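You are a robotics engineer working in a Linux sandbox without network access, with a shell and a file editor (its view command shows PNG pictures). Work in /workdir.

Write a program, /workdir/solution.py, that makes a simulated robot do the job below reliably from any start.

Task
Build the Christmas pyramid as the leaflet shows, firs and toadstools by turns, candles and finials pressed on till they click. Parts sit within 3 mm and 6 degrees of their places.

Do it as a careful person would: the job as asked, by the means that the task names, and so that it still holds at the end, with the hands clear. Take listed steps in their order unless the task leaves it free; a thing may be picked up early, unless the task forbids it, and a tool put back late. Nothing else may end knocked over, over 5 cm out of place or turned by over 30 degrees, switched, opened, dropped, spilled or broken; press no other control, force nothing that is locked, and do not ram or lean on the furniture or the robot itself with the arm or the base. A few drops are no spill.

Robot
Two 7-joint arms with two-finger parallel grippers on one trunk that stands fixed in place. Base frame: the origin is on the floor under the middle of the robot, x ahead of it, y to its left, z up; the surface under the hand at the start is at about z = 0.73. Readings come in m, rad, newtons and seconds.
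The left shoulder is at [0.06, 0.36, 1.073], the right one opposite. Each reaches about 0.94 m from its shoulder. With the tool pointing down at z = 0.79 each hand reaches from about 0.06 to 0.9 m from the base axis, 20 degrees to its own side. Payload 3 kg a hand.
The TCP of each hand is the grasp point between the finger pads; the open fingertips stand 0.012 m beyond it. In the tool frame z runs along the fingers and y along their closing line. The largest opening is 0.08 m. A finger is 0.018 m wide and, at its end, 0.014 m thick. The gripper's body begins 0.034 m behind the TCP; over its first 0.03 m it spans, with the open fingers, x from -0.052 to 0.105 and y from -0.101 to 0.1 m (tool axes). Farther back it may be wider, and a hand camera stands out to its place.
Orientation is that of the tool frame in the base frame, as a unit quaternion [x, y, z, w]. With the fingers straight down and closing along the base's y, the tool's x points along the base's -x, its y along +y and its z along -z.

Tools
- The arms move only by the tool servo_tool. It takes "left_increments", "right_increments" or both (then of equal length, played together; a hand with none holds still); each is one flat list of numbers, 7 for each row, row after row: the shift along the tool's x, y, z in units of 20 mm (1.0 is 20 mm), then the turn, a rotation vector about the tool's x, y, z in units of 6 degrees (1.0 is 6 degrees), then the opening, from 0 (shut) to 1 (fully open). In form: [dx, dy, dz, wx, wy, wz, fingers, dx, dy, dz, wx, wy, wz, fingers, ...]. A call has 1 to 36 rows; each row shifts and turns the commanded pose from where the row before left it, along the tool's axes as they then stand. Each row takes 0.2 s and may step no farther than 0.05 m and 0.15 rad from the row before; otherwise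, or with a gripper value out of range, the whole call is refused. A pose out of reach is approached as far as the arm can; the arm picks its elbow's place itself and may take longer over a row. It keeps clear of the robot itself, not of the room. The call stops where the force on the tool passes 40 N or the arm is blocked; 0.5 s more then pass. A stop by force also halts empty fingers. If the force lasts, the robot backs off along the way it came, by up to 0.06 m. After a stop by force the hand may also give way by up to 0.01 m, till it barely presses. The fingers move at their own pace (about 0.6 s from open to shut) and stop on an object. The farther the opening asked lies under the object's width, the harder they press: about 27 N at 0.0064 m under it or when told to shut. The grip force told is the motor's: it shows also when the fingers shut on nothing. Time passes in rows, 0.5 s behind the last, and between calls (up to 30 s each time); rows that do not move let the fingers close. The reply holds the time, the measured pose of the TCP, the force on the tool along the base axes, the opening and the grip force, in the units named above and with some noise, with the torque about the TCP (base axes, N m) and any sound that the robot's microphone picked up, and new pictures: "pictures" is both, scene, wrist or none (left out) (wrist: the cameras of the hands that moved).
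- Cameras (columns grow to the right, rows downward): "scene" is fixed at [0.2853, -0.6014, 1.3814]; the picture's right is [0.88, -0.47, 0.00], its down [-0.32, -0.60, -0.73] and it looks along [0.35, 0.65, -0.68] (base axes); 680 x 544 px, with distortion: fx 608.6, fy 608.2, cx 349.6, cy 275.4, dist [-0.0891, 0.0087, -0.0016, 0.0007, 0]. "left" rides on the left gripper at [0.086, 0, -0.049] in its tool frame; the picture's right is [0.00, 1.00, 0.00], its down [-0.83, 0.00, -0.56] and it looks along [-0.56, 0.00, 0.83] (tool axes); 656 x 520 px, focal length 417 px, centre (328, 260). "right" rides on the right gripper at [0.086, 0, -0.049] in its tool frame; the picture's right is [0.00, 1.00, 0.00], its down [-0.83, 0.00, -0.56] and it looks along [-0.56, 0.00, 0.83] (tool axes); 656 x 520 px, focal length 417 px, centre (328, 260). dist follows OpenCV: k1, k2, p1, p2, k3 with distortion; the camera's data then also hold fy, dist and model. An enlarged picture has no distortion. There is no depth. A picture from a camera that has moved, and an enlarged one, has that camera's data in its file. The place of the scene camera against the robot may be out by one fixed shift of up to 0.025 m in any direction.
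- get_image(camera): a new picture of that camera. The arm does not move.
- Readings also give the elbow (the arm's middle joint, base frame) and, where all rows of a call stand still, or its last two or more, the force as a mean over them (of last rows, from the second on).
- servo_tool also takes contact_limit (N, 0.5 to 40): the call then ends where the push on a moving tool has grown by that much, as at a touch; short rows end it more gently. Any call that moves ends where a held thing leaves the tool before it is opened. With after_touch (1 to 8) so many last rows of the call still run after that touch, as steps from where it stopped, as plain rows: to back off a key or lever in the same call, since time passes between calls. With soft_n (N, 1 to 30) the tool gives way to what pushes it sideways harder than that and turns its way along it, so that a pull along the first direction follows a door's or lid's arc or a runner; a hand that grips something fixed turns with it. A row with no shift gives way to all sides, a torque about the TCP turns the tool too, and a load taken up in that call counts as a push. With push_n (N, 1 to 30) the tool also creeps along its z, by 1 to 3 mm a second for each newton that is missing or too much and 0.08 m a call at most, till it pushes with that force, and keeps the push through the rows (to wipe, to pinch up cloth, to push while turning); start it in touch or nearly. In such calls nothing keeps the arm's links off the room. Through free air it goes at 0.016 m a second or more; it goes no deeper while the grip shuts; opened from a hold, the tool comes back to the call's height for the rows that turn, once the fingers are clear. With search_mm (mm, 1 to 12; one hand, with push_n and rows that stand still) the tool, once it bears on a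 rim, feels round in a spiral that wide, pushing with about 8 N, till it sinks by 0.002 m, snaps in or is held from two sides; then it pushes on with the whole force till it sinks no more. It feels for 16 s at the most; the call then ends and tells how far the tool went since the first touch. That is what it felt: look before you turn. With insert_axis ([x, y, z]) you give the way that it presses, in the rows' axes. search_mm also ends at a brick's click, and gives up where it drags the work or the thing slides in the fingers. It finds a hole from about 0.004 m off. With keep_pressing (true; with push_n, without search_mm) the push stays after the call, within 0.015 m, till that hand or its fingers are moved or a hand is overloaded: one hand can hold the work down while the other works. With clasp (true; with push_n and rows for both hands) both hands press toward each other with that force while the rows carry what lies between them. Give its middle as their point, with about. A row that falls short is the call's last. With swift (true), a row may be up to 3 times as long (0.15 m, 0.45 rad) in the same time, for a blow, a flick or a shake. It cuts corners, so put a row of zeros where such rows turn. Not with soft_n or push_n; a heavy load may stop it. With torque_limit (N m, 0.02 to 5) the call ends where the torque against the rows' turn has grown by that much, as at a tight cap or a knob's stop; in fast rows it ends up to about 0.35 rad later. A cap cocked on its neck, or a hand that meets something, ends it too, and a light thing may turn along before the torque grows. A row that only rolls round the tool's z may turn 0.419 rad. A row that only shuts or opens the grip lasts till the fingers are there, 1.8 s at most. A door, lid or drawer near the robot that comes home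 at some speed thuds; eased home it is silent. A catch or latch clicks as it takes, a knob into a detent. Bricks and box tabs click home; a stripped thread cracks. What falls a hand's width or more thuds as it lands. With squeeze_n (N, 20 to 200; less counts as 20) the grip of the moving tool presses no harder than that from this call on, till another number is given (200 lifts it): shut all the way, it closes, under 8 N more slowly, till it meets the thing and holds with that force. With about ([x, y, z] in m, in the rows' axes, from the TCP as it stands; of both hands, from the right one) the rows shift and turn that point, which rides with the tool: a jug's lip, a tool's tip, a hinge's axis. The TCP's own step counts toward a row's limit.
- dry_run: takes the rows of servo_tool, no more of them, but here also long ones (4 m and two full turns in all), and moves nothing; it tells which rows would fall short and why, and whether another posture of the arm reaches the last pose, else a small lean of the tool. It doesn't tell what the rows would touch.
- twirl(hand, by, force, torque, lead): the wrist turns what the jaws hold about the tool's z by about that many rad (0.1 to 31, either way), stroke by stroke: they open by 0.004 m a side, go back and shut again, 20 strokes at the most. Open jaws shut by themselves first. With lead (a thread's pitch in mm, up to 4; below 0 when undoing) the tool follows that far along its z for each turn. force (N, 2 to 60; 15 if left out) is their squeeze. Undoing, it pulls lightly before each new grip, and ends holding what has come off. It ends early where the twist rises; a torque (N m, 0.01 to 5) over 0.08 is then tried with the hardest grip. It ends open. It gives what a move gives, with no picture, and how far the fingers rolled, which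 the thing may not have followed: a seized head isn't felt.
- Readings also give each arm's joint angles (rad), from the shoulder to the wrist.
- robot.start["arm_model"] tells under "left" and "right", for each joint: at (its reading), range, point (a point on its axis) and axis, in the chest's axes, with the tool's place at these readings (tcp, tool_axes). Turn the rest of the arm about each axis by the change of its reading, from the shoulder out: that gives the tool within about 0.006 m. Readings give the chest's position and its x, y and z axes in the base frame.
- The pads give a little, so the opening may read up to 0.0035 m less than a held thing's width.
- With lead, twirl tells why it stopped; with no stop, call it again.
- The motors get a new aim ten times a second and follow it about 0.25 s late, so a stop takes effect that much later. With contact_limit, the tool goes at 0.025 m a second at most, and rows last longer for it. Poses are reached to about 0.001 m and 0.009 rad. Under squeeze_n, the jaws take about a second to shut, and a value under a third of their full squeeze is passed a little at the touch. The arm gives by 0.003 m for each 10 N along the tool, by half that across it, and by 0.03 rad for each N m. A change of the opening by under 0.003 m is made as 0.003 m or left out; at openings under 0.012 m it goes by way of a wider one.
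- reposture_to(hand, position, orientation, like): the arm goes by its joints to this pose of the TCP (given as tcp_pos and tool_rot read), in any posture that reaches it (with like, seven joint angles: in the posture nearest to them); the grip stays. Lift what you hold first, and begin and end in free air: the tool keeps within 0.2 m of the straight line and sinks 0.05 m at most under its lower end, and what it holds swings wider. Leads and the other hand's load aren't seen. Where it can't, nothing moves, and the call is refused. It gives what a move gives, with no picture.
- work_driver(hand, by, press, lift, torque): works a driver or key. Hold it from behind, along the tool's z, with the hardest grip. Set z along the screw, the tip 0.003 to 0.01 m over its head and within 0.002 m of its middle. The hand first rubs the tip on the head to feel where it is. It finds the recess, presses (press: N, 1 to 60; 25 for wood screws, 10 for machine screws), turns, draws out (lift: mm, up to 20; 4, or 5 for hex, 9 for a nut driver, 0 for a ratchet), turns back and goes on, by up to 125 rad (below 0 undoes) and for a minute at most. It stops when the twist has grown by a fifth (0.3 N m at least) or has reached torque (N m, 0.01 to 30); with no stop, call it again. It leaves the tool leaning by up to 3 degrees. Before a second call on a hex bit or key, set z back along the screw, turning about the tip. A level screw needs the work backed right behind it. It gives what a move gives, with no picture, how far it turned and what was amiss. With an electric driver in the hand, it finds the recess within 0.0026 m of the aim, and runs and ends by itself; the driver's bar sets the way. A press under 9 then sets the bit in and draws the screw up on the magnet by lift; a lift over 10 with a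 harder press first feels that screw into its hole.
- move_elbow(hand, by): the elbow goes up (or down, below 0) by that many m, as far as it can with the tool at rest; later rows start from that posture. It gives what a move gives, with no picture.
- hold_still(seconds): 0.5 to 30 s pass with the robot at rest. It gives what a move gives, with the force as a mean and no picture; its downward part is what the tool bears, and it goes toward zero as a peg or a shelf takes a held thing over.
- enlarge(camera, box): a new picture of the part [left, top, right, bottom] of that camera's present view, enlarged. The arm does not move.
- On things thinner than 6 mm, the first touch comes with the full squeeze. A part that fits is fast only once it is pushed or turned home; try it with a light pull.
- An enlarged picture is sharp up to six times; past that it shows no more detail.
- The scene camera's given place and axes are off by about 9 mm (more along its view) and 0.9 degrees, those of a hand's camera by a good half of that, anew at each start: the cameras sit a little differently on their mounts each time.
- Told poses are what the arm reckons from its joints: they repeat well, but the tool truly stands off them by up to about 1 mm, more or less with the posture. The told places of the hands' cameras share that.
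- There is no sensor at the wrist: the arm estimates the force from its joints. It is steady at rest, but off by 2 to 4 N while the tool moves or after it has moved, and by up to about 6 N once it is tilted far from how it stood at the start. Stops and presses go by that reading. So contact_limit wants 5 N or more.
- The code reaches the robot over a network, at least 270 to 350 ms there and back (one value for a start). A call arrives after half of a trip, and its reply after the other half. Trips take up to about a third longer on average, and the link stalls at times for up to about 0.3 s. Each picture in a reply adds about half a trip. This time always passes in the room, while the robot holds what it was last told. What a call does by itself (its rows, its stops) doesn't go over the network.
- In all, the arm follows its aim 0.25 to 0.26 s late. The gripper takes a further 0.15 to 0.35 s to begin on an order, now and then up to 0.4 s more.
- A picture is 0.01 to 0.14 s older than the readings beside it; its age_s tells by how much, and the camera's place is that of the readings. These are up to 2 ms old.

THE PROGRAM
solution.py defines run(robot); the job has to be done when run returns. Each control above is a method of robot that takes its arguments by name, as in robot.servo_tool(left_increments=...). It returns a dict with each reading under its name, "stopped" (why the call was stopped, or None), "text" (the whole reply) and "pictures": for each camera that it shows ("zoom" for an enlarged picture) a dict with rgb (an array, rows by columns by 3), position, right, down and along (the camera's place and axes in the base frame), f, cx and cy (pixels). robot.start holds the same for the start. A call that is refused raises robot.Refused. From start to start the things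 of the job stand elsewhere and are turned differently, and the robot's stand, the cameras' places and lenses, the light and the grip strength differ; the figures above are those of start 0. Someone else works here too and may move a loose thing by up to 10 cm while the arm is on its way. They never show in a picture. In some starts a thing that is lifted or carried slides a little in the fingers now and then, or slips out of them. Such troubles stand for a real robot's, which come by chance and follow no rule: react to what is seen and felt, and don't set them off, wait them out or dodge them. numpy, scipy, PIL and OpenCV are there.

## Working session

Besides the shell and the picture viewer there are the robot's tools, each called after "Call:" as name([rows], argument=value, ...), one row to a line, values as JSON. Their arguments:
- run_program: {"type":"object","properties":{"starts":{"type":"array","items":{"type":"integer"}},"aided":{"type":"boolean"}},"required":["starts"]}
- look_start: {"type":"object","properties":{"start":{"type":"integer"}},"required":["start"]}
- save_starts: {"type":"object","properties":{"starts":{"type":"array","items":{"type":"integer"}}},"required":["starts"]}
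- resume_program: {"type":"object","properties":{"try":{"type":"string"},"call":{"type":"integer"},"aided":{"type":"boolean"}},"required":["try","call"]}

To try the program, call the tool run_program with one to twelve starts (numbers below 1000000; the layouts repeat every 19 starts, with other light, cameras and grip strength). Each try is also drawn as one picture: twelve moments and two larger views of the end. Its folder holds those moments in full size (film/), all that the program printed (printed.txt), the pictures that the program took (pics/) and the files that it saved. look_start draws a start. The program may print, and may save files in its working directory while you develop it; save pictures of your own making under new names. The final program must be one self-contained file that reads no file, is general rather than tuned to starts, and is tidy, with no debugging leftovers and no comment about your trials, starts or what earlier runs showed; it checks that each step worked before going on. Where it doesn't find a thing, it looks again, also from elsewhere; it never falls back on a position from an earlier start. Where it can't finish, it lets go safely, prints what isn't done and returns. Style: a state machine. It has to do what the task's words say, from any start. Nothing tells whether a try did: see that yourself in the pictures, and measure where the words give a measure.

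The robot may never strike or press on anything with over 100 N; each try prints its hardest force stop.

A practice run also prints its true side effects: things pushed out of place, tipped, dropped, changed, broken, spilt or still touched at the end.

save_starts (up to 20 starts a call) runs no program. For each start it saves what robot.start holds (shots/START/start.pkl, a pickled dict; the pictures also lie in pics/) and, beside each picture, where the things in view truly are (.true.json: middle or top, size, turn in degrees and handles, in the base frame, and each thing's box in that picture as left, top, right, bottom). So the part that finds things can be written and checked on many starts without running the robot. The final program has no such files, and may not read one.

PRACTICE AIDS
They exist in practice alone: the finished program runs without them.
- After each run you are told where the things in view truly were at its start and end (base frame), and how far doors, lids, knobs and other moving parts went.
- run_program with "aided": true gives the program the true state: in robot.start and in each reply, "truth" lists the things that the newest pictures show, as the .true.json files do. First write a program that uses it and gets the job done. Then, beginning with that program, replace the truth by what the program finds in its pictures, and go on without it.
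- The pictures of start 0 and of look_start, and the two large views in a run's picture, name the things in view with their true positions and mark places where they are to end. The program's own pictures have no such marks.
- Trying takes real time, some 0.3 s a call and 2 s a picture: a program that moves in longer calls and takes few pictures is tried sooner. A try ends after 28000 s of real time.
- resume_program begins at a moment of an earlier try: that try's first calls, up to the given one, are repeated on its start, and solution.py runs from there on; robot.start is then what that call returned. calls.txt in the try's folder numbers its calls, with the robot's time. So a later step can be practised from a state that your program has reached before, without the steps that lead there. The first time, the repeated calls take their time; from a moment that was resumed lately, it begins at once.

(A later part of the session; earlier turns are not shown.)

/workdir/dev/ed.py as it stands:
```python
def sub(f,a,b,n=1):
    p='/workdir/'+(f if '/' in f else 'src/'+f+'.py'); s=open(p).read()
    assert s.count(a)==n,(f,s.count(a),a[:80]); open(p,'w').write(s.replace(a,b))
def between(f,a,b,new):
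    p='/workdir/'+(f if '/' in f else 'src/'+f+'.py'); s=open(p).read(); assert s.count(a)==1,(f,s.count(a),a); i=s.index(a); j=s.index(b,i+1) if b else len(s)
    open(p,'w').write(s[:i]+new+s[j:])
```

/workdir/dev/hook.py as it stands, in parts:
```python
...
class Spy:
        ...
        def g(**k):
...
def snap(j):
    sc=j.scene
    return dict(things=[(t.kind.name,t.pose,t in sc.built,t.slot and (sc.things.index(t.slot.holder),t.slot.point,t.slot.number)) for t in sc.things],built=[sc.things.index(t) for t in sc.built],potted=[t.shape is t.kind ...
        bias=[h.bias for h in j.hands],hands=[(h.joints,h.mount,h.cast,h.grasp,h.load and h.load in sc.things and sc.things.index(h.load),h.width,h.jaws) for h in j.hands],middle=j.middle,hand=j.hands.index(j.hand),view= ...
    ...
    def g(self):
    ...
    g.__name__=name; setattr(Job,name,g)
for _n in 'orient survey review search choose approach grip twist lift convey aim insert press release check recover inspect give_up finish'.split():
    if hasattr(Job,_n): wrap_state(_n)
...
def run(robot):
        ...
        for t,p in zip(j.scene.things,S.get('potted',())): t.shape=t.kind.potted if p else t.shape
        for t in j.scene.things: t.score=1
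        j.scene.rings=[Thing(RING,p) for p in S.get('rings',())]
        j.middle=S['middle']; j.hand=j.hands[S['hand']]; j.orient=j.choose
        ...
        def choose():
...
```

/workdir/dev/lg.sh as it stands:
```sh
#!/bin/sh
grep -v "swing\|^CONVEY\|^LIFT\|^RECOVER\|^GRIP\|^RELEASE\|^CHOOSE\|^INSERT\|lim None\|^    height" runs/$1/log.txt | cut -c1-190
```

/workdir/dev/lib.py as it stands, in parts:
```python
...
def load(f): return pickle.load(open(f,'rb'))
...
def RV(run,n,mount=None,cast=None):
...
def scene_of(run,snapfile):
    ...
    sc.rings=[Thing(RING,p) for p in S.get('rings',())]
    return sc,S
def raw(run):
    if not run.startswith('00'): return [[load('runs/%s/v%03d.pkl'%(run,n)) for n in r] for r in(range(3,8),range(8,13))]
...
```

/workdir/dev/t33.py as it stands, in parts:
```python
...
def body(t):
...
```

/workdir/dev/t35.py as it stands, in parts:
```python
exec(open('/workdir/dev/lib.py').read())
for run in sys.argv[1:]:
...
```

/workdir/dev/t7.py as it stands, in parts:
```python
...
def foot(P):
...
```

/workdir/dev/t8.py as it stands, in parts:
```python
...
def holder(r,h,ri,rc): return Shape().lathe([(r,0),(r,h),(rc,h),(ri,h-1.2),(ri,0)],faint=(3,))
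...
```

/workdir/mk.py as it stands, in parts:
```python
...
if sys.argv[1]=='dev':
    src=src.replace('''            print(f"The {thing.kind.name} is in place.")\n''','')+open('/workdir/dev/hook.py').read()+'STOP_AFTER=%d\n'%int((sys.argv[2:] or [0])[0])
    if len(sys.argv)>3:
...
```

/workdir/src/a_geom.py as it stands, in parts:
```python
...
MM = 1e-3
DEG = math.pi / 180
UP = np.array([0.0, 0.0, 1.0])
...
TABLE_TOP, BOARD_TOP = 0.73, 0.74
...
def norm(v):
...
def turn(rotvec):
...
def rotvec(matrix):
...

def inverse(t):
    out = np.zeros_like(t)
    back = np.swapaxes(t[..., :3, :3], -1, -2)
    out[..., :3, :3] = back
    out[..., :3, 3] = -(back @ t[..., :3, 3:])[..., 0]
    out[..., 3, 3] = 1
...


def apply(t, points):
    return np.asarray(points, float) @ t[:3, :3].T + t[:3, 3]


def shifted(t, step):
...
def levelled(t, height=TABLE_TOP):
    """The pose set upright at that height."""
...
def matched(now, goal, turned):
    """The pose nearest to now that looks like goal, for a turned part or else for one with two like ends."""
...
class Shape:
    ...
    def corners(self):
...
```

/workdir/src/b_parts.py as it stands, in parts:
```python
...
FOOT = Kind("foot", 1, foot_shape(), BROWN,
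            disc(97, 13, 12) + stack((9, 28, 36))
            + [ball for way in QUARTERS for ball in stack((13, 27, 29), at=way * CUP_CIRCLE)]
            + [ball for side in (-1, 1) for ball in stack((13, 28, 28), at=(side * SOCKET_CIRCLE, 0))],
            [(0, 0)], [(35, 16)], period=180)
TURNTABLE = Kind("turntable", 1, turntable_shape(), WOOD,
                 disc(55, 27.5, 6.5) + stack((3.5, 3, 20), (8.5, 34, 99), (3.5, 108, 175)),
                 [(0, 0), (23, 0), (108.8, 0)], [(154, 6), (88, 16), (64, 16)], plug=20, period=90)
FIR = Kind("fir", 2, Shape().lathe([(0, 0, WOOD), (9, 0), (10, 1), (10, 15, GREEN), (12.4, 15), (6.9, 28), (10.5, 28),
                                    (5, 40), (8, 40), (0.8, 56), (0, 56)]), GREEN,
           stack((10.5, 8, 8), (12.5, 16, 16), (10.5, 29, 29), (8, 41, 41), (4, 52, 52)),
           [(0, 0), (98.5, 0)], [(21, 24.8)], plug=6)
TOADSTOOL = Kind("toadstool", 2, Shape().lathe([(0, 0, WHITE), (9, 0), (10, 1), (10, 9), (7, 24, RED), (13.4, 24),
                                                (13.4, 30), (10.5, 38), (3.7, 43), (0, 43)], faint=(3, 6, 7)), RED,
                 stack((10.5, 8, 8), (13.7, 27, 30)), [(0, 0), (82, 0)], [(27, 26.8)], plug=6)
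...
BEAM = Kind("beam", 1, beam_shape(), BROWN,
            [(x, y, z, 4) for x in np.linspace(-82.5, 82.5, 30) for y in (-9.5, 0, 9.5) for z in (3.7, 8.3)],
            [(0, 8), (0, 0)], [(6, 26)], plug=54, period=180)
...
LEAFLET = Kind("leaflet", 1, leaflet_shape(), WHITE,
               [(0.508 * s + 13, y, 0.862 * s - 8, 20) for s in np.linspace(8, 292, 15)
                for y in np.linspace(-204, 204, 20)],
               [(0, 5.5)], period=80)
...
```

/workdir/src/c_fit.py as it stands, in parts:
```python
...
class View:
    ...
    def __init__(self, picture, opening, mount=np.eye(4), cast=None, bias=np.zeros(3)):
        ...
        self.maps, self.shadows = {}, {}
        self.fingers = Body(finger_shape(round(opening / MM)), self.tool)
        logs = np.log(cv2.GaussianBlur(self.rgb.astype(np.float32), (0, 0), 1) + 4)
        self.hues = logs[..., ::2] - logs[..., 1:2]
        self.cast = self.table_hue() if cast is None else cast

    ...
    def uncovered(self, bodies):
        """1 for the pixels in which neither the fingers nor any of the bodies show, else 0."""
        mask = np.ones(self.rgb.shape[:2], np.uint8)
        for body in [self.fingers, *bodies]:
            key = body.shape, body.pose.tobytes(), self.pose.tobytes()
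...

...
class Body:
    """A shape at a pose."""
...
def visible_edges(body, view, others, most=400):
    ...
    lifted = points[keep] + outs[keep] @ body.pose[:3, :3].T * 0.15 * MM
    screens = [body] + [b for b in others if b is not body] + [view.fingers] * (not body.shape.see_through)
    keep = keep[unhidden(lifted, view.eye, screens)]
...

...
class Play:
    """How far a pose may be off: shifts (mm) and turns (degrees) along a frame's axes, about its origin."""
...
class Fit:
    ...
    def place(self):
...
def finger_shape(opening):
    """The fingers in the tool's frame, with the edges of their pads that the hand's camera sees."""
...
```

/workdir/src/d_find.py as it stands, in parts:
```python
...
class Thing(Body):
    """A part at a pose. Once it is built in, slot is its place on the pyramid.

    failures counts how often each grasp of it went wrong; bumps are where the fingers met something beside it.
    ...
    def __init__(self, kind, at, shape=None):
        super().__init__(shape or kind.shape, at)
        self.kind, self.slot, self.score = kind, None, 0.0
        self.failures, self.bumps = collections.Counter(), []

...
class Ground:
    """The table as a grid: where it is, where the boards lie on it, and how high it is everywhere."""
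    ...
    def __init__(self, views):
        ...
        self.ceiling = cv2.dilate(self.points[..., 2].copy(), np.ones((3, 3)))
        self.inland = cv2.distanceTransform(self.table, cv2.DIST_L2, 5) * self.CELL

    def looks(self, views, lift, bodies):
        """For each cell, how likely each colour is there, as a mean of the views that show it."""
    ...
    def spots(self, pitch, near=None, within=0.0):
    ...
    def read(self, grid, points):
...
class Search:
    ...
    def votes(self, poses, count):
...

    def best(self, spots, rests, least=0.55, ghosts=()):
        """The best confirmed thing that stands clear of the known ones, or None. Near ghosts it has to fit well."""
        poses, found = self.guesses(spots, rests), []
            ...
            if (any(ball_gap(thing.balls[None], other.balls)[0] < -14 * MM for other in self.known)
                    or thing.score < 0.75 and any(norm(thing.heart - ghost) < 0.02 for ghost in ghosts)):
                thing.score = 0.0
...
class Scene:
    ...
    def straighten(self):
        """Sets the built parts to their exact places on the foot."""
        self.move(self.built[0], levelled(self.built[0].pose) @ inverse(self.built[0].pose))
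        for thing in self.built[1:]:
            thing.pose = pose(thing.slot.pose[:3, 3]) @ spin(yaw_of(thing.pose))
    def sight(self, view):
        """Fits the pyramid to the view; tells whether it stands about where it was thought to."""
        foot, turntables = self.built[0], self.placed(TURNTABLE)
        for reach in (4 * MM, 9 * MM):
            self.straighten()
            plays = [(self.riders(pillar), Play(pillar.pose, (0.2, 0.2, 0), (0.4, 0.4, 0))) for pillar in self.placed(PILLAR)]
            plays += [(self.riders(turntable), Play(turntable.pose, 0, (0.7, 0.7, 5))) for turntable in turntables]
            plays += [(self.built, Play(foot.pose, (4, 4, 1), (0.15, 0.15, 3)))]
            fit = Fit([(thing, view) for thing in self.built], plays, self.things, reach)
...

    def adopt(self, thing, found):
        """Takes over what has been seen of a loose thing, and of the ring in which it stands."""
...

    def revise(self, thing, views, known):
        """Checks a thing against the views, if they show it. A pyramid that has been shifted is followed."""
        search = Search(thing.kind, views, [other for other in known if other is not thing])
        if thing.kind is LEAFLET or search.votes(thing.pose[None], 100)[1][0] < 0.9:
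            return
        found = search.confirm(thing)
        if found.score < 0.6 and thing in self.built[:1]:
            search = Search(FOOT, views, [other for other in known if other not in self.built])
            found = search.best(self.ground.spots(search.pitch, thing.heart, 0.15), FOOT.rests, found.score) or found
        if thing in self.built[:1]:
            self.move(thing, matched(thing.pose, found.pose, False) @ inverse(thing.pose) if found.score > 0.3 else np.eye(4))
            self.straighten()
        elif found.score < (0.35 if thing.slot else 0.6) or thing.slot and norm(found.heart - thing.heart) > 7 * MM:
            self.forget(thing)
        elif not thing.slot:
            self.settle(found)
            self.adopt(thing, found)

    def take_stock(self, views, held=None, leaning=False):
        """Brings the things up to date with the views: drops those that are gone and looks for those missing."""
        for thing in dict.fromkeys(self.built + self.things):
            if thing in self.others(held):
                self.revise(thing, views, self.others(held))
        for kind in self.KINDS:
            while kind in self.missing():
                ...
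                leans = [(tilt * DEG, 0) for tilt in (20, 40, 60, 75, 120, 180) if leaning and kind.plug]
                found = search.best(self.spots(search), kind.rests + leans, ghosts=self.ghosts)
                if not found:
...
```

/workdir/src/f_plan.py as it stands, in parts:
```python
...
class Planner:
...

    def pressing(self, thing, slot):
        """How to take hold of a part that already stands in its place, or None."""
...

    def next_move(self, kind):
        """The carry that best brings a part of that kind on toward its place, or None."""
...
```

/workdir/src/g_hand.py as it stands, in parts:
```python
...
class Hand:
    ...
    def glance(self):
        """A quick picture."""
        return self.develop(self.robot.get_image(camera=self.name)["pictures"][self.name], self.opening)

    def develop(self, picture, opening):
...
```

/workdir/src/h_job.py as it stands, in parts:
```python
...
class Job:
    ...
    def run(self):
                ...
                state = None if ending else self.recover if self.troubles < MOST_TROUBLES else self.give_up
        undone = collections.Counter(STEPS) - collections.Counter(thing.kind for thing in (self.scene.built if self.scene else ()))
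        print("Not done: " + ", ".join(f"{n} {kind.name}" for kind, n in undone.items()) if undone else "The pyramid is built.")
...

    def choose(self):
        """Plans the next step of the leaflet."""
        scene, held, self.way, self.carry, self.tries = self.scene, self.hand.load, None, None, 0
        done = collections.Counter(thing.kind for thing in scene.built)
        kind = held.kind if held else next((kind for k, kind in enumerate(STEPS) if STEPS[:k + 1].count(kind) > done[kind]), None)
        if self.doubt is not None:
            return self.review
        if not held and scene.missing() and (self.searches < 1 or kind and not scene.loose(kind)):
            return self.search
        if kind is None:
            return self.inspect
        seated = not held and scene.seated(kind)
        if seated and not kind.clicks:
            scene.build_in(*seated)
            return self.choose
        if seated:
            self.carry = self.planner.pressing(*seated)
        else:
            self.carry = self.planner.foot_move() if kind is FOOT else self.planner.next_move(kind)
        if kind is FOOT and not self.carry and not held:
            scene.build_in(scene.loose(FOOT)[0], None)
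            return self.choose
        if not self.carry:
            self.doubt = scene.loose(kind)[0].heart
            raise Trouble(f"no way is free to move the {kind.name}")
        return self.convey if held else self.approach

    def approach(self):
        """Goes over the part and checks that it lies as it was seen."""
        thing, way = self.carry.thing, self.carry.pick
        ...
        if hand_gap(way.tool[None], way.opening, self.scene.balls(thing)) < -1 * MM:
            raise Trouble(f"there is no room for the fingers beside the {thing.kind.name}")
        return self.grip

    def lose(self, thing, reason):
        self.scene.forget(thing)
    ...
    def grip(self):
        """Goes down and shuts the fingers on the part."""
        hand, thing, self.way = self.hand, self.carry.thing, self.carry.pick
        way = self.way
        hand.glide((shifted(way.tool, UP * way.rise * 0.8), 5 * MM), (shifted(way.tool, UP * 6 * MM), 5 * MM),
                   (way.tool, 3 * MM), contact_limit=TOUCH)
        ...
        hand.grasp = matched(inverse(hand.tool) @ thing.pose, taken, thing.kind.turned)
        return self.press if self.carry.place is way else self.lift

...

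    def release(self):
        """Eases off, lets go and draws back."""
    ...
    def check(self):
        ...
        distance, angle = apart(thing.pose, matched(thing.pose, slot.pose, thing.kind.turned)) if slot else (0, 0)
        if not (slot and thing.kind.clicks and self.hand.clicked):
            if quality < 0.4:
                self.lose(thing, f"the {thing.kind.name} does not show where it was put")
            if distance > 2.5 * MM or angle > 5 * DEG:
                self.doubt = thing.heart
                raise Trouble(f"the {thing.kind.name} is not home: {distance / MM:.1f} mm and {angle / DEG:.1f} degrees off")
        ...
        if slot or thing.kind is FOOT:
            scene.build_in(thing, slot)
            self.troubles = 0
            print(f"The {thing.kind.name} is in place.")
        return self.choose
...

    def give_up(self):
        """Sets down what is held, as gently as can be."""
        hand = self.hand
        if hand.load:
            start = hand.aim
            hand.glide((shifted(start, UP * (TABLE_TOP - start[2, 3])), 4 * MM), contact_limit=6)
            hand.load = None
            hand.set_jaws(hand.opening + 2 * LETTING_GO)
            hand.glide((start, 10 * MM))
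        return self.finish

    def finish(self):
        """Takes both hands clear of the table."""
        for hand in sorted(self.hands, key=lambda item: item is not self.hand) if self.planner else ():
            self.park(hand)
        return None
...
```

View /workdir/view/a.png

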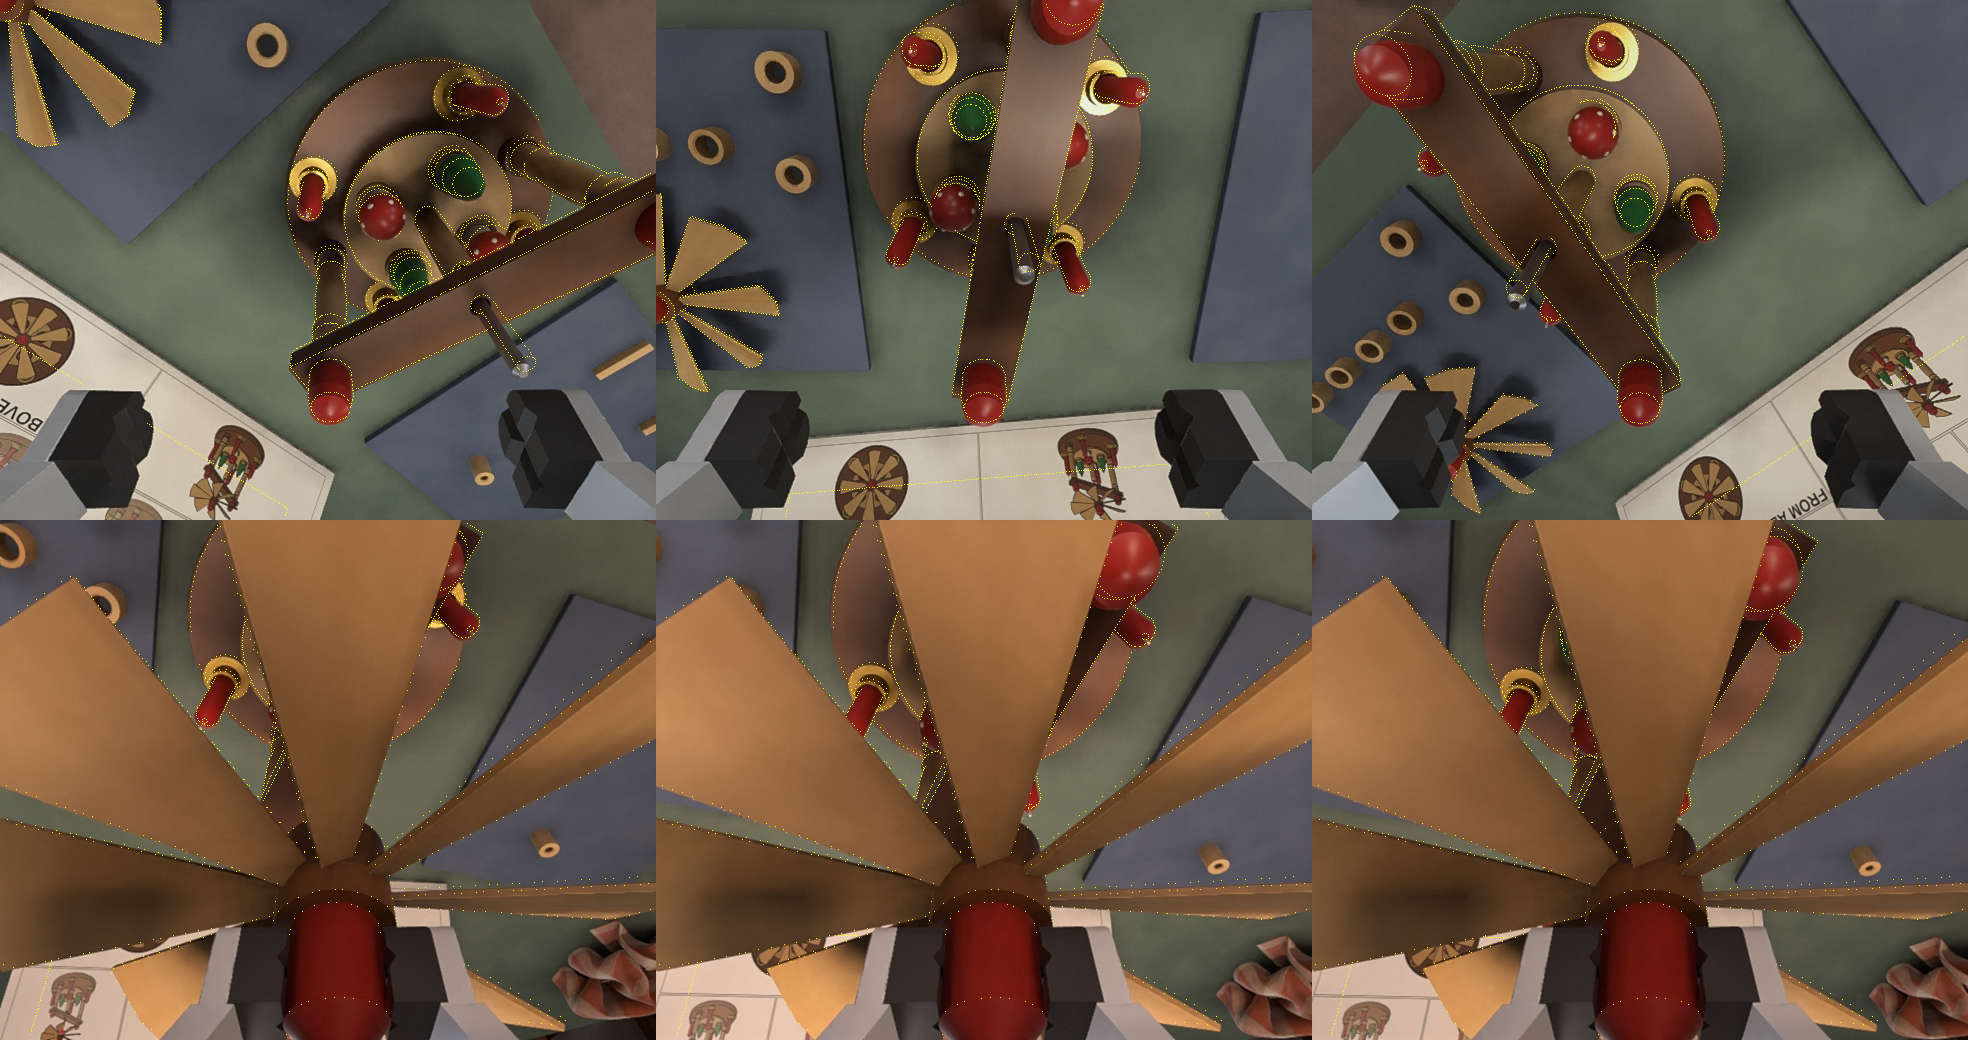

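```bash
cd /workdir && export OMP_NUM_THREADS=1 OPENBLAS_NUM_THREADS=1 && python3 - <<'E'
exec(open('/workdir/dev/lib.py').read())
for f in sorted(glob.glob('runs/012_start22/s*_choose.pkl'))[2::2]:
    S=load(f); print(f[-15:],'%.1e'%(np.linalg.det(S['things'][0][1])-1),end=' | ')
exec(open('/workdir/dev/ed.py').read())
between('a_geom','def inverse(t):','def apply(','''def inverse(t):
    return np.linalg.inv(t)


''')
sub('d_find','''        self.move(self.built[0], levelled(self.built[0].pose) @ inverse(self.built[0].pose))
''','''        self.built[0].pose = levelled(self.built[0].pose)
''')
sub('d_find','''            plays += [(self.riders(turntable), Play(turntable.pose, 0, (0.7, 0.7, 5))) for turntable in turntables]
''','''            plays += [(self.riders(turntable), Play(turntable.pose, 0, (lean, lean, 5))) for turntable in turntables]
''')
sub('d_find','''        foot, turntables = self.built[0], self.placed(TURNTABLE)
''','''        foot, turntables, lean = self.built[0], self.placed(TURNTABLE), 0.2 if self.placed(BEAM) else 0.7
''')
# the load hides things in a tour's views
sub('c_fit','''        self.fingers = Body(finger_shape(round(opening / MM)), self.tool)
''','''        self.fingers = Body(finger_shape(round(opening / MM)), self.tool)
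        self.screens = [self.fingers]
''')
sub('c_fit','"""1 for the pixels in which neither the fingers nor any of the bodies show, else 0."""','"""1 for the pixels in which neither the hand nor any of the bodies show, else 0."""')
sub('c_fit','for body in [self.fingers, *bodies]:','for body in [*self.screens, *bodies]:')
sub('c_fit','+ [view.fingers] * (not body.shape.see_through)','+ view.screens * (not body.shape.see_through)')
sub('g_hand','''        """A quick picture."""
        return self.develop(self.robot.get_image(camera=self.name)["pictures"][self.name], self.opening)
''','''        """A quick picture of what lies beyond the hand and its load."""
        view = self.develop(self.robot.get_image(camera=self.name)["pictures"][self.name], self.opening)
        if self.load:
            view.screens.append(Body(self.load.shape, view.tool @ self.grasp))
        return view
''')
# doubtful places
sub('d_find','''    def best(self, spots, rests, least=0.55, ghosts=()):
        """The best confirmed thing that stands clear of the known ones, or None. Near ghosts it has to fit well."""''','''    def best(self, spots, rests, least=0.55, unlikely=lambda point: False):
        """The best confirmed thing that stands clear of the known ones, or None. At unlikely points it has to fit well."""''')
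sub('d_find','''thing.score < 0.75 and any(norm(thing.heart - ghost) < 0.02 for ghost in ghosts)):''','''thing.score < 0.73 and unlikely(thing.heart)):''')
sub('d_find','kind.rests + leans, ghosts=self.ghosts)','kind.rests + leans, unlikely=self.unlikely)')
sub('d_find','''    def adopt(self''','''    def unlikely(self, point):
        """Whether a part was looked for there in vain before, or the point is far from the boards and the foot."""
        feet = [thing.heart for thing in self.things if thing.kind is FOOT]
        far = feet and norm(point - feet[0]) > 0.25 and self.ground.read(self.ground.offboard, point) > 0.11
        return far or any(norm(point - ghost) < 0.02 for ghost in self.ghosts)

    def adopt(self''')
sub('d_find','''        self.inland = cv2.distanceTransform(self.table, cv2.DIST_L2, 5) * self.CELL
''','''        self.inland = cv2.distanceTransform(self.table, cv2.DIST_L2, 5) * self.CELL
        self.offboard = cv2.distanceTransform(1 - self.boards, cv2.DIST_L2, 5) * self.CELL
''')
between('d_find','    def revise(','    def take_stock(','''    def revise(self, thing, views, known):
        """Checks a thing against the views, if they show it. A pyramid that has been shifted is followed."""
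        search = Search(thing.kind, views, [other for other in known if other is not thing])
        agreed, shown = np.ravel(search.votes(thing.pose[None], 200))
        if thing.kind is LEAFLET or shown < 0.9:
            return
        found = search.confirm(thing)
        if thing in self.built[:1]:
            if found.score < 0.5:
                search = Search(FOOT, views, [other for other in known if other not in self.built])
                found = search.best(self.ground.spots(search.pitch, thing.heart, 0.15), FOOT.rests, 0.3) or found
            if found.score > 0.3:
                self.move(thing, matched(thing.pose, found.pose, False) @ inverse(thing.pose))
                self.straighten()
        elif thing.slot:
            if found.score < 0.35 and agreed < 0.4 * shown or found.score > 0.6 and norm(found.heart - thing.heart) > 7 * MM:
                self.forget(thing)
        elif found.score < 0.6:
            self.forget(thing)
        else:
            self.settle(found)
            self.adopt(thing, found)

''')
# tamping
sub('d_find','''        self.kind, self.slot, self.score = kind, None, 0.0
''','''        self.kind, self.slot, self.score, self.fast = kind, None, 0.0, not kind.clicks
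''')
sub('d_find','''    """A part at a pose. Once it is built in, slot is its place on the pyramid.
''','''    """A part at a pose. Once it is built in, slot is its place on the pyramid, and fast tells that it is pressed home.
''')
between('f_plan','    def pressing(','    def next_move(','''    def tamping(self, thing):
        """How to press on the top of a built part with shut fingers, or None."""
        top, taps = UP * thing.shape.corners[:, 2].max(), []
        for lean, camera_up in itertools.product((0, 15, 75, 90), (False, True)):
            rot = tool_frame(0, lean * DEG, camera_up)
            touching = (0, 0, 12) if lean < 45 else (-8.75 if camera_up else 8.75, 0, 3)
            taps.append(Grasp(pose(top - rot @ touching * MM, rot), 0, 1.5 * (lean % 90 > 0)))
        return cheapest(Carry(thing, way, Goal(thing.pose, thing.slot), way) for hand in self.hands
                        for way in self.ways(hand, thing, thing.pose, 0, dict.fromkeys(taps, hand.joints)).values())

''')
between('h_job','    def choose(self):','    def approach(','''    def choose(self):
        """Plans the next step of the leaflet."""
        scene, held, self.way, self.carry, self.tries = self.scene, self.hand.load, None, None, 0
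        done = collections.Counter(thing.kind for thing in scene.built)
        kind = held.kind if held else next((kind for k, kind in enumerate(STEPS) if STEPS[:k + 1].count(kind) > done[kind]), None)
        unpressed = [thing for thing in scene.built if not thing.fast]
        if self.doubt is not None:
            return self.review
        if unpressed and not held:
            self.carry = self.planner.tamping(unpressed[0])
            if self.carry:
                return self.approach
        if not held and scene.missing() and (self.searches < 1 or kind and not scene.loose(kind)):
            return self.search
        if kind is None:
            return self.inspect
        if not held and scene.seated(kind):
            scene.build_in(*scene.seated(kind))
            return self.choose
        self.carry = self.planner.foot_move() if kind is FOOT else self.planner.next_move(kind)
        if kind is FOOT and not self.carry and not held:
            scene.build_in(scene.loose(FOOT)[0], None)
            return self.choose
        if not self.carry:
            self.doubt = scene.loose(kind)[0].heart
            raise Trouble(f"no way is free to move the {kind.name}")
        return self.convey if held else self.approach

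''')
sub('h_job','''beside the {thing.kind.name}")
        return self.grip
''','''beside the {thing.kind.name}")
        self.way = way
        return self.grip if way.opening else self.tamp
''')
sub('h_job','''        hand, thing, self.way = self.hand, self.carry.thing, self.carry.pick
        way = self.way
''','''        hand, thing, way = self.hand, self.carry.thing, self.way
''')
sub('h_job','return self.press if self.carry.place is way else self.lift','return self.lift')
sub('h_job','''    def release(self):''','''    def tamp(self):
        """Presses on the top of a part that gave no click while it was held."""
        hand, thing, tool = self.hand, self.carry.thing, self.way.tool
        hand.clicked = False
        hand.glide((shifted(tool, UP * 25 * MM), 10 * MM), (shifted(tool, UP * 6 * MM), 4 * MM),
                   (shifted(tool, -UP * 16 * MM), 1.5 * MM), contact_limit=PRESS)
        thing.fast = hand.clicked or bool(hand.stopped) and abs(hand.tool[2, 3] - tool[2, 3]) < 5 * MM
        self.rise(picture=True)
        if not thing.fast:
            self.doubt = thing.heart
            raise Trouble(f"the {thing.kind.name} was not felt under the fingertips")
        return self.choose

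    def release(self):''')
sub('h_job','''        if not (slot and thing.kind.clicks and self.hand.clicked):
''','''        clicked = slot and thing.kind.clicks and self.hand.clicked
        if not clicked:
''')
sub('h_job','''            if distance > 2.5 * MM or angle > 5 * DEG:
''','''            if distance > (5 if thing.kind.clicks else 2.5) * MM or angle > 5 * DEG:
''')
sub('h_job','''            scene.build_in(thing, slot)
            self.troubles = 0
''','''            scene.build_in(thing, slot)
            thing.fast, self.troubles = thing.fast or clicked, 0
''')
sub('h_job','''collections.Counter(thing.kind for thing in (self.scene.built if self.scene else ()))''','''collections.Counter(thing.kind for thing in built if thing.fast)''')
sub('h_job','''        undone = ''','''        built = self.scene.built if self.scene else ()
        undone = ''')
between('h_job','    def give_up(','    def finish(','''    def give_up(self):
        """Sets down what is held on a free spot, as gently as can be."""
        hand, thing = self.hand, self.hand.load
        if thing:
            carry = self.planner.relay(thing, {(other, thing): self.planner.picks(other, thing) for other in self.hands}, [])
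            if carry and self.planner.route(hand, carry.place.joints) is not None:
                self.travel(hand, carry.place.joints)
            start = hand.aim
            hand.glide((shifted(start, UP * (TABLE_TOP - start[2, 3])), 4 * MM), contact_limit=6)
            hand.load = None
            hand.set_jaws(hand.opening + 2 * LETTING_GO)
            hand.glide((start, 10 * MM))
        return self.finish

''')
sub('dev/hook.py','insert press release','insert press tamp release')
sub('dev/hook.py',"rings=[r.pose for r in sc.rings],","rings=[r.pose for r in sc.rings],fast=[t.fast for t in sc.things],")
sub('dev/hook.py',"        for t in j.scene.things: t.score=1\n","""        for k,t in enumerate(j.scene.things): t.score=1; t.fast=S['fast'][k] if 'fast' in S else t.fast or t in j.scene.built; t.pose=pose(t.pose[:3,3],turn(rotvec(t.pose[:3,:3])))
        j.scene.ground.offboard=cv2.distanceTransform(1-j.scene.ground.boards,cv2.DIST_L2,5)*Ground.CELL
""")
sub('dev/lib.py',"    return sc,S\n","""    for t in sc.things: t.pose=pose(t.pose[:3,3],turn(rotvec(t.pose[:3,:3])))
    sc.ground.offboard=cv2.distanceTransform(1-sc.ground.boards,cv2.DIST_L2,5)*Ground.CELL
    return sc,S
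""")
E
cat > dev/t41.py <<'E'
exec(open('/workdir/dev/lib.py').read())
_c=Search.confirm
def confirm(self,g,rough=False,**k):
    t=_c(self,g,rough,**k); a,s=np.ravel(self.votes(g.pose[None],200))
    if not rough: print('  %s %.2f a/s %.2f/%.1f'%(t.kind.name,t.score,a/s,s),(t.heart-g.heart)*1e3)
    return t
Search.confirm=confirm
for vs in([84,85,86],range(87,97)):
    sc,S=scene_of('012_start22','s228_review'); sc.straighten(); sc.take_stock([RV('012_start22',n) for n in vs]); print([k.name for k in sc.missing()])
E
python3 dev/t41.py; python3 mk.py dev 0 runs/012_start22 212; ls runs/012_start22/s21*
```

```text
s043_choose.pkl 7.5e-15 | s066_choose.pkl 4.8e-13 | s092_choose.pkl 6.2e-11 | s115_choose.pkl 4.0e-09 | s147_choose.pkl 2.5e-07 | s182_choose.pkl 1.6e-05 | s212_choose.pkl 4.2e-03 | s236_choose.pkl 2.2e-01 | s279_choose.pkl 2.3e+01 |   foot 0.49 a/s 0.43/1.7 [ 1.2 -0.9  0.1]
  turntable 0.87 a/s 0.81/1.5 [-0.   0.6 -0.7]
  fir 0.62 a/s 0.55/1.7 [ 0.8 -2.   0.1]
  toadstool 0.67 a/s 0.52/1.8 [2.  0.6 1.2]
  fir 0.44 a/s 0.50/2.0 [-0.4  2.2  1.8]
  toadstool 0.74 a/s 0.59/2.0 [-2.2 -0.   0.4]
  pillar 0.85 a/s 0.76/1.3 [0.4 0.  0.2]
  pillar 0.78 a/s 0.72/1.3 [-0.2 -0.2  0.2]
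  candle 0.84 a/s 0.68/2.1 [0.1 0.2 0.8]
  candle 0.71 a/s 0.67/2.2 [-0.2  0.1  0.9]
  candle 0.58 a/s 0.51/2.2 [ 0.8  0.5 -0.2]
  candle 0.52 a/s 0.48/2.3 [-0.2 -0.2  0.3]
  beam 0.96 a/s 0.81/0.9 [ 0.5  0.8 -1.1]
  vane wheel 0.89 a/s 0.86/1.2 [ 0.6 -1.  -0.9]
[]
  foot 0.56 a/s 0.45/3.9 [ 1.  -0.6  0.1]
  turntable 0.79 a/s 0.82/2.6 [ 0.2  0.5 -0.6]
  fir 0.71 a/s 0.64/4.1 [ 1.6 -2.5 -0.8]
  toadstool 0.74 a/s 0.55/3.1 [ 2.3  0.2 -0.3]
  fir 0.68 a/s 0.57/2.5 [-0.8  2.6 -0.4]
  toadstool 0.64 a/s 0.48/3.7 [-2.6 -0.9  0.2]
  pillar 0.84 a/s 0.78/1.6 [ 0.7  0.3 -0.2]
  pillar 0.88 a/s 0.73/3.4 [ 0.2  0.2 -0.2]
  candle 0.58 a/s 0.58/1.4 [ 0.  -2.2 -0. ]
  candle 0.65 a/s 0.53/4.0 [ 0.6  0.7 -1.5]
  candle 0.62 a/s 0.59/3.5 [-0.1  0.  -1.1]
  candle 0.68 a/s 0.57/5.1 [ 0.6 -0.5 -0.8]
  beam 0.97 a/s 0.82/1.4 [ 0.6  0.3 -0.5]
  vane wheel 0.97 a/s 0.87/4.2 [-0.2 -0.3 -0.5]
  finial 0.96 a/s 0.84/1.3 [0.2 0.  1.6]
[]
runs/012_start22/s212_approach.pkl
runs/012_start22/s212_check.pkl
runs/012_start22/s212_choose.pkl
runs/012_start22/s215_grip.pkl
runs/012_start22/s217_lift.pkl
runs/012_start22/s218_convey.pkl
```

```bash
cd /workdir && python3 - <<'E'
exec(open('/workdir/dev/ed.py').read())
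sub('d_find','''                self.straighten()
        elif thing.slot:
''','''                self.straighten()
            self.follow_twist(views)
        elif thing.slot:
''')
sub('d_find','''    def revise(''','''    def follow_twist(self, views):
        """Turns the turntable to where the views show its figures."""
        figures, angles = self.placed(FIR, TOADSTOOL), np.arange(-180, 180, 3) * DEG
        if figures:
            axis, known = figures[0].slot.holder.pose, [thing for thing in self.things if thing not in figures]
            odds = sum(Search(figure.kind, views, known).evidence(axis @ spun(angles) @ inverse(axis) @ figure.pose, 70)
                       for figure in figures)
            if odds.max() > max(0, odds[len(angles) // 2] + 0.1):
                self.twist(angles[np.argmax(odds - 0.02 * np.abs(angles))])

    def revise(''')
E
export OMP_NUM_THREADS=1 OPENBLAS_NUM_THREADS=1; sed -i 's/sc.straighten(); /sc.straighten(); sc.twist(1.2); /' dev/t41.py; python3 dev/t41.py | grep -i "fir\|toad\|\[\]"; python3 mk.py dev 0 runs/012_start22 212
```

```text
  fir 0.46 a/s 0.48/2.1 [0.7 0.5 1.5]
  toadstool 0.68 a/s 0.58/2.0 [-0.2  1.3  0.1]
  fir 0.62 a/s 0.53/1.8 [-0.3 -0.3  0.2]
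  toadstool 0.67 a/s 0.55/1.9 [0.3 0.1 0.4]
[]
  fir 0.70 a/s 0.59/4.0 [ 0.5 -0.8 -0.9]
  toadstool 0.79 a/s 0.62/3.1 [ 0.7 -0.7 -0.1]
  fir 0.67 a/s 0.58/2.6 [ 0.3  1.  -0.5]
  toadstool 0.63 a/s 0.49/3.7 [ 0.4  1.9 -3.3]
[]
```

Call:
resume_program(try="012_start22", call=212, aided=true)

```text
start 22: the program ran to its end; ended at 1519 s after 295 calls; force stops 0; side effects: none; picture: runs/013_start22/film.png
truly, at the start (base frame, m): pyramid foot middle [0.751, 0.093, 0.752], turned -97.0 degrees; pyramid turntable middle [0.76, 0.345, 0.829], turned -88.0 degrees; little fir middle [0.73, 0.529, 0.739], turned 5.0 degrees; toadstool middle [0.661, 0.336, 0.761], turned -88.0 degrees; little fir middle [0.659, 0.386, 0.768], turned -88.0 degrees; toadstool middle [0.78, 0.259, 0.761], turned 57.0 degrees; cross beam middle [0.58, 0.259, 0.746], turned -65.0 degrees; turned pillar middle [0.662, -0.062, 0.814], turned -91.0 degrees; turned pillar middle [0.597, -0.061, 0.814], turned -91.0 degrees; vane wheel middle [0.753, -0.173, 0.774], turned -91.0 degrees; red finial middle [0.601, -0.168, 0.749], turned -126.0 degrees; red finial middle [0.583, -0.32, 0.739], turned 174.0 degrees; pyramid candle middle [0.642, -0.116, 0.775], turned -91.0 degrees; pyramid candle middle [0.641, -0.16, 0.775], turned -91.0 degrees; pyramid candle middle [0.641, -0.204, 0.775], turned -91.0 degrees; pyramid candle middle [0.64, -0.248, 0.775], turned -91.0 degrees
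truly, at the end (base frame, m): pyramid foot middle [0.651, 0.082, 0.752], turned 170.0 degrees; pyramid turntable middle [0.651, 0.081, 0.843], turned -108.0 degrees; toadstool middle [0.667, 0.051, 0.803], turned -151.0 degrees; little fir middle [0.682, 0.097, 0.81], turned -107.0 degrees; toadstool middle [0.635, 0.112, 0.803], turned 114.0 degrees; cross beam middle [0.65, 0.082, 0.884], turned -10.0 degrees; turned pillar middle [0.722, 0.07, 0.828], turned -31.0 degrees; vane wheel middle [0.65, 0.081, 0.94], turned -60.0 degrees; red finial middle [0.58, 0.094, 0.902], turned 174.0 degrees; red finial middle [0.722, 0.07, 0.902], turned -67.0 degrees; pyramid candle middle [0.607, 0.144, 0.791], turned -89.0 degrees; pyramid candle middle [0.713, 0.126, 0.791], turned -121.0 degrees
insert: the vane wheel stops 3 mm short of its place
check: the vane wheel is not home: 4.0 mm and 0.0 degrees off
insert: the vane wheel stops 4 mm short of its place
insert: the vane wheel stops 4 mm short of its place
insert: the vane wheel stops 4 mm short of its place
insert: the vane wheel stops 4 mm short of its place
aim: the vane wheel does not come to rest over its place
aim: the vane wheel does not come to rest over its place
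insert: the vane wheel stops 4 mm short of its place
insert: the vane wheel stops 4 mm short of its place
insert: the vane wheel stops 4 mm short of its place
insert: the vane wheel stops 4 mm short of its place
insert: the vane wheel stops 4 mm short of its place
insert: the vane wheel stops 4 mm short of its place
Not done: 1 vane wheel
sim 1519 real 1772 cpu 81 calls 295 views 113 troubles 14
```

```bash
cd /workdir; dev/lg.sh 013_start22 | head -75; grep -m6 "height" <(awk '/plan vane/{p=1} p' runs/013_start22/log.txt)
```

```text
  plan finial right cost 3.7 twist 0 slot tilts 13/90 up at [-8.5  0.  13.5] open 31
APPROACH t=0 call 0 view 1
    confirm finial v[2] score 0.95 moved [ 0.9  0.5 -0.9] 
   finial err [ 2.6  0.9 -0.6] tilt 105/104 z0 -4
   #4 servo r rows 12 lim 8 -> z 15.8 F [-0.9, 1.3, -2.7] open 30.9  
AIM t=555 call 8 view 2
    refit v3 q 0.93 [ 1.1 -0.1 -1.3] [0.  1.5 0.3] err [ 0.1 -0.4 -1.2] tilt 1/1 z0 212
    sight v3 True q 0.94 [-0.7  0.5  0.4] err [ 0.4 -0.2 -1. ] tilt 0/0 z0 0 tt lean [ 0.2 -0.4] yaw 75
   #10 servo r rows 8 lim 8 -> z 186.8 F [-0.6, -1.4, -3.7] open 17.9  
    refit v4 q 0.93 [-0. -0. -0.] [ 0.  -0.1 -0. ] err [ 0.6 -0.1 -1.6] tilt 0/0 z0 177
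    sight v4 True q 0.94 [-0.1  0.2 -0.5] err [ 0.2 -0.  -1.5] tilt 0/0 z0 0 tt lean [ 0.  -0.6] yaw 75
   #11 servo r rows 9 lim 8 -> z 171.4 F [-1.4, -1.2, -0.5] open 17.9  
PRESS t=563 call 11 view 4
   #12 servo r rows 6 lim 32 -> z 169.2 F [-1.5, -1.8, 9.9] open 18.1  
   #13 servo r rows 8 lim 32 -> z 168.0 F [-2.6, -3.2, 26.5] open 17.9  
CHECK t=573 call 16 view 5
    sight v5 True q 0.93 [ 0.1 -0.1  0.4] err [ 0.4 -0.1 -1.1] tilt 0/0 z0 0 tt lean [-0.  -0.4] yaw 78
    refit v5 q 0.84 [1.3 0.3 0.4] [ 0.  -0.5  0.3] err [ 0.5 -0.4 -1.5] tilt 1/0 z0 161
   finial err [ 0.5 -0.4 -1.5] tilt 1/0 z0 161
   off slot [ 0.1 -0.   1.2]
  plan finial left cost 0.3 twist 0 slot tilts 1/1 low at [ 0.  0. 35.] open 0
APPROACH t=573 call 16 view 5
    sight v6 True q 0.91 [ 0.  -1.   0.8] err [ 0.4 -1.1 -0.4] tilt 0/0 z0 0 tt lean [-0.1 -0.5] yaw 75
   finial err [ 1.2 -2.6 -2.1] tilt 1/0 z0 161
TAMP t=584 call 19 view 6
   #20 servo l rows 23 lim 32 -> z 195.0 F [-0.6, -0.6, 25.0] open 0.0  ['heard: snap']
  plan vane wheel right cost 0.2 twist 0 slot tilts 0/0 low at [ 0.  0. 39.] open 32
APPROACH t=593 call 21 view 7
    confirm vane wheel v[8] score 0.76 moved [-0.4 -0.2 -0.3] 
   vane wheel err [1.  0.3 0.2] tilt 0/0 z0 20
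   #25 servo r rows 12 lim 8 -> z 58.0 F [2.0, 0.2, -2.5] open 32.0  
AIM t=614 call 29 view 8
    refit v9 q 0.67 [-0.4 -0.   0.4] [ 0.5 -0.1  0.1] err [ 1.3  0.4 -0.3] tilt 1/0 z0 232
    sight v9 True q 0.89 [-0.1  0.5  0.8] err [ 0.4 -0.5  0.4] tilt 0/0 z0 0 tt lean [0.8 0.5] yaw 72
   #31 servo r rows 7 lim 8 -> z 245.4 F [-0.6, -0.6, -1.5] open 19.4  
    refit v10 q 0.67 [-0. -0.  0.] [0. 0. 0.] err [ 1.5  0.7 -0.9] tilt 0/0 z0 206
    sight v10 True q 0.91 [ 0.2  0.4 -0. ] err [ 0.6 -0.1  0.4] tilt 0/0 z0 0 tt lean [-0.1  0.5] yaw 75
   #32 servo r rows 11 lim 8 -> z 224.3 F [1.3, -1.4, 4.4] open 19.4  
   #33 servo r rows 2 lim 15 -> z 224.3 F [1.0, -1.4, 9.1] open 19.4  
AIM t=626 call 34 view 10
    refit v11 q 0.69 [0. 0. 0.] [-0. -0. -0.] err [ 0.7  0.8 -0.5] tilt 0/1 z0 201
    sight v11 True q 0.91 [-0.3 -0.2 -0.3] err [ 0.3 -0.3  0.1] tilt 0/0 z0 0 tt lean [-0.3  0.7] yaw 75
   #36 servo r rows 2 lim 8 -> z 243.2 F [1.3, -0.2, -2.3] open 19.2  
    refit v12 q 0.66 [-0. -0.  0.] [0. 0. 0.] err [ 0.9  0.7 -0.3] tilt 0/1 z0 204
    sight v12 True q 0.92 [0.1 0.  0. ] err [ 0.4 -0.3  0.2] tilt 0/0 z0 0 tt lean [-0.1  0.8] yaw 75
   #37 servo r rows 2 lim 8 -> z 243.2 F [1.3, -0.2, -2.3] open 19.2  
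    refit v13 q 0.68 [0. 0. 0.] [-0.  0. -0.] err [ 0.8  0.7 -0.3] tilt 0/1 z0 204
    sight v13 True q 0.92 [-0. -0. -0.] err [ 0.4 -0.3  0.1] tilt 0/0 z0 0 tt lean [0.2 0.8] yaw 75
   #38 servo r rows 2 lim 8 -> z 243.2 F [1.3, -0.3, -2.2] open 19.2  
    refit v14 q 0.66 [-0. -0.  0.] [ 0. -0.  0.] err [ 0.9  0.7 -0.3] tilt 0/1 z0 204
    sight v14 True q 0.92 [ 0. -0.  0.] err [ 0.4 -0.3  0.1] tilt 0/0 z0 0 tt lean [-0.1  0.2] yaw 75
   #39 servo r rows 2 lim 8 -> z 243.9 F [1.2, -0.8, -1.9] open 19.2  
    refit v15 q 0.68 [ 0. -0. -0.] [-0. -0. -0.] err [ 1.   0.8 -0.3] tilt 0/1 z0 205
    sight v15 True q 0.92 [0.1 0.1 0.1] err [ 0.5 -0.2  0.2] tilt 0/0 z0 0 tt lean [ 0.2 -0. ] yaw 75
   cpu 3.4
   #40 servo r rows 11 lim 8 -> z 224.4 F [1.4, -1.9, -0.8] open 19.2 stopped in row 11 (right hand): the force on the tool changed by as much as 
   #41 servo r rows 3 lim 15 -> z 224.3 F [0.8, -1.2, 4.3] open 19.2  
   #42 servo r rows 1 lim FEEL -> z 224.1 F [1.4, -0.7, 6.8] open 19.2  ['the right tool went since the first touch: [0.0006, 0.002, 0.0]']
AIM t=660 call 43 view 15
    refit v16 q 0.68 [-0.  0.  0.] [-0.  0.  0.] err [ 0.8  0.2 -0.8] tilt 0/1 z0 202
    sight v16 True q 0.91 [ 0.2 -0.3 -0.1] err [ 0.7 -0.5  0.1] tilt 0/0 z0 0 tt lean [-0.1  0.4] yaw 75
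   #45 servo r rows 2 lim 8 -> z 242.7 F [0.3, -0.1, -3.2] open 19.2  
    refit v17 q 0.67 [ 0.   0.  -0.1] [-0.  -0.1 -0. ] err [ 1.2  1.1 -0.6] tilt 0/0 z0 204
    sight v17 True q 0.92 [ 0.1  0.4 -0.1] err [ 0.8 -0.1  0. ] tilt 0/0 z0 0 tt lean [ 0.1 -0.1] yaw 74
   #46 servo r rows 2 lim 8 -> z 243.1 F [0.3, 0.1, -2.3] open 19.2  
    refit v18 q 0.67 [-0.  -0.   0.1] [0. 0. 0.] err [ 1.5  1.2 -0.5] tilt 0/1 z0 204
    sight v18 True q 0.91 [-0.1 -0.1  0. ] err [ 0.7 -0.2  0. ] tilt 0/0 z0 0 tt lean [0.1 0.5] yaw 75
   #47 servo r rows 2 lim 8 -> z 243.8 F [0.5, 0.6, -2.3] open 19.2  
    refit v19 q 0.68 [-0.  0.  0.] [0. 0. 0.] err [ 1.   1.  -0.7] tilt 0/1 z0 204
    sight v19 True q 0.91 [-0.  0.  0.] err [ 0.7 -0.2  0.1] tilt 0/0 z0 0 tt lean [ 0.5 -0.1] yaw 75
   cpu 2.6
   #48 servo r rows 11 lim 8 -> z 224.4 F [0.7, 0.2, 0.5] open 19.2 stopped in row 11 (right hand): the force on the tool changed by as much as 
   #49 servo r rows 3 lim 15 -> z 224.3 F [0.6, 0.7, 7.1] open 19.2  
   #50 servo r rows 1 lim FEEL -> z 224.2 F [-0.1, -0.2, 5.8] open 19.2  ['the right tool went since the first touch: [0.0008, 0.0022, 0.0]']
  TROUBLE the vane wheel stops 3 mm short of its place
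    height 24.2
    height 3.1
    height 3.1
    height 3.1
    height 23.0
    height 3.5
```

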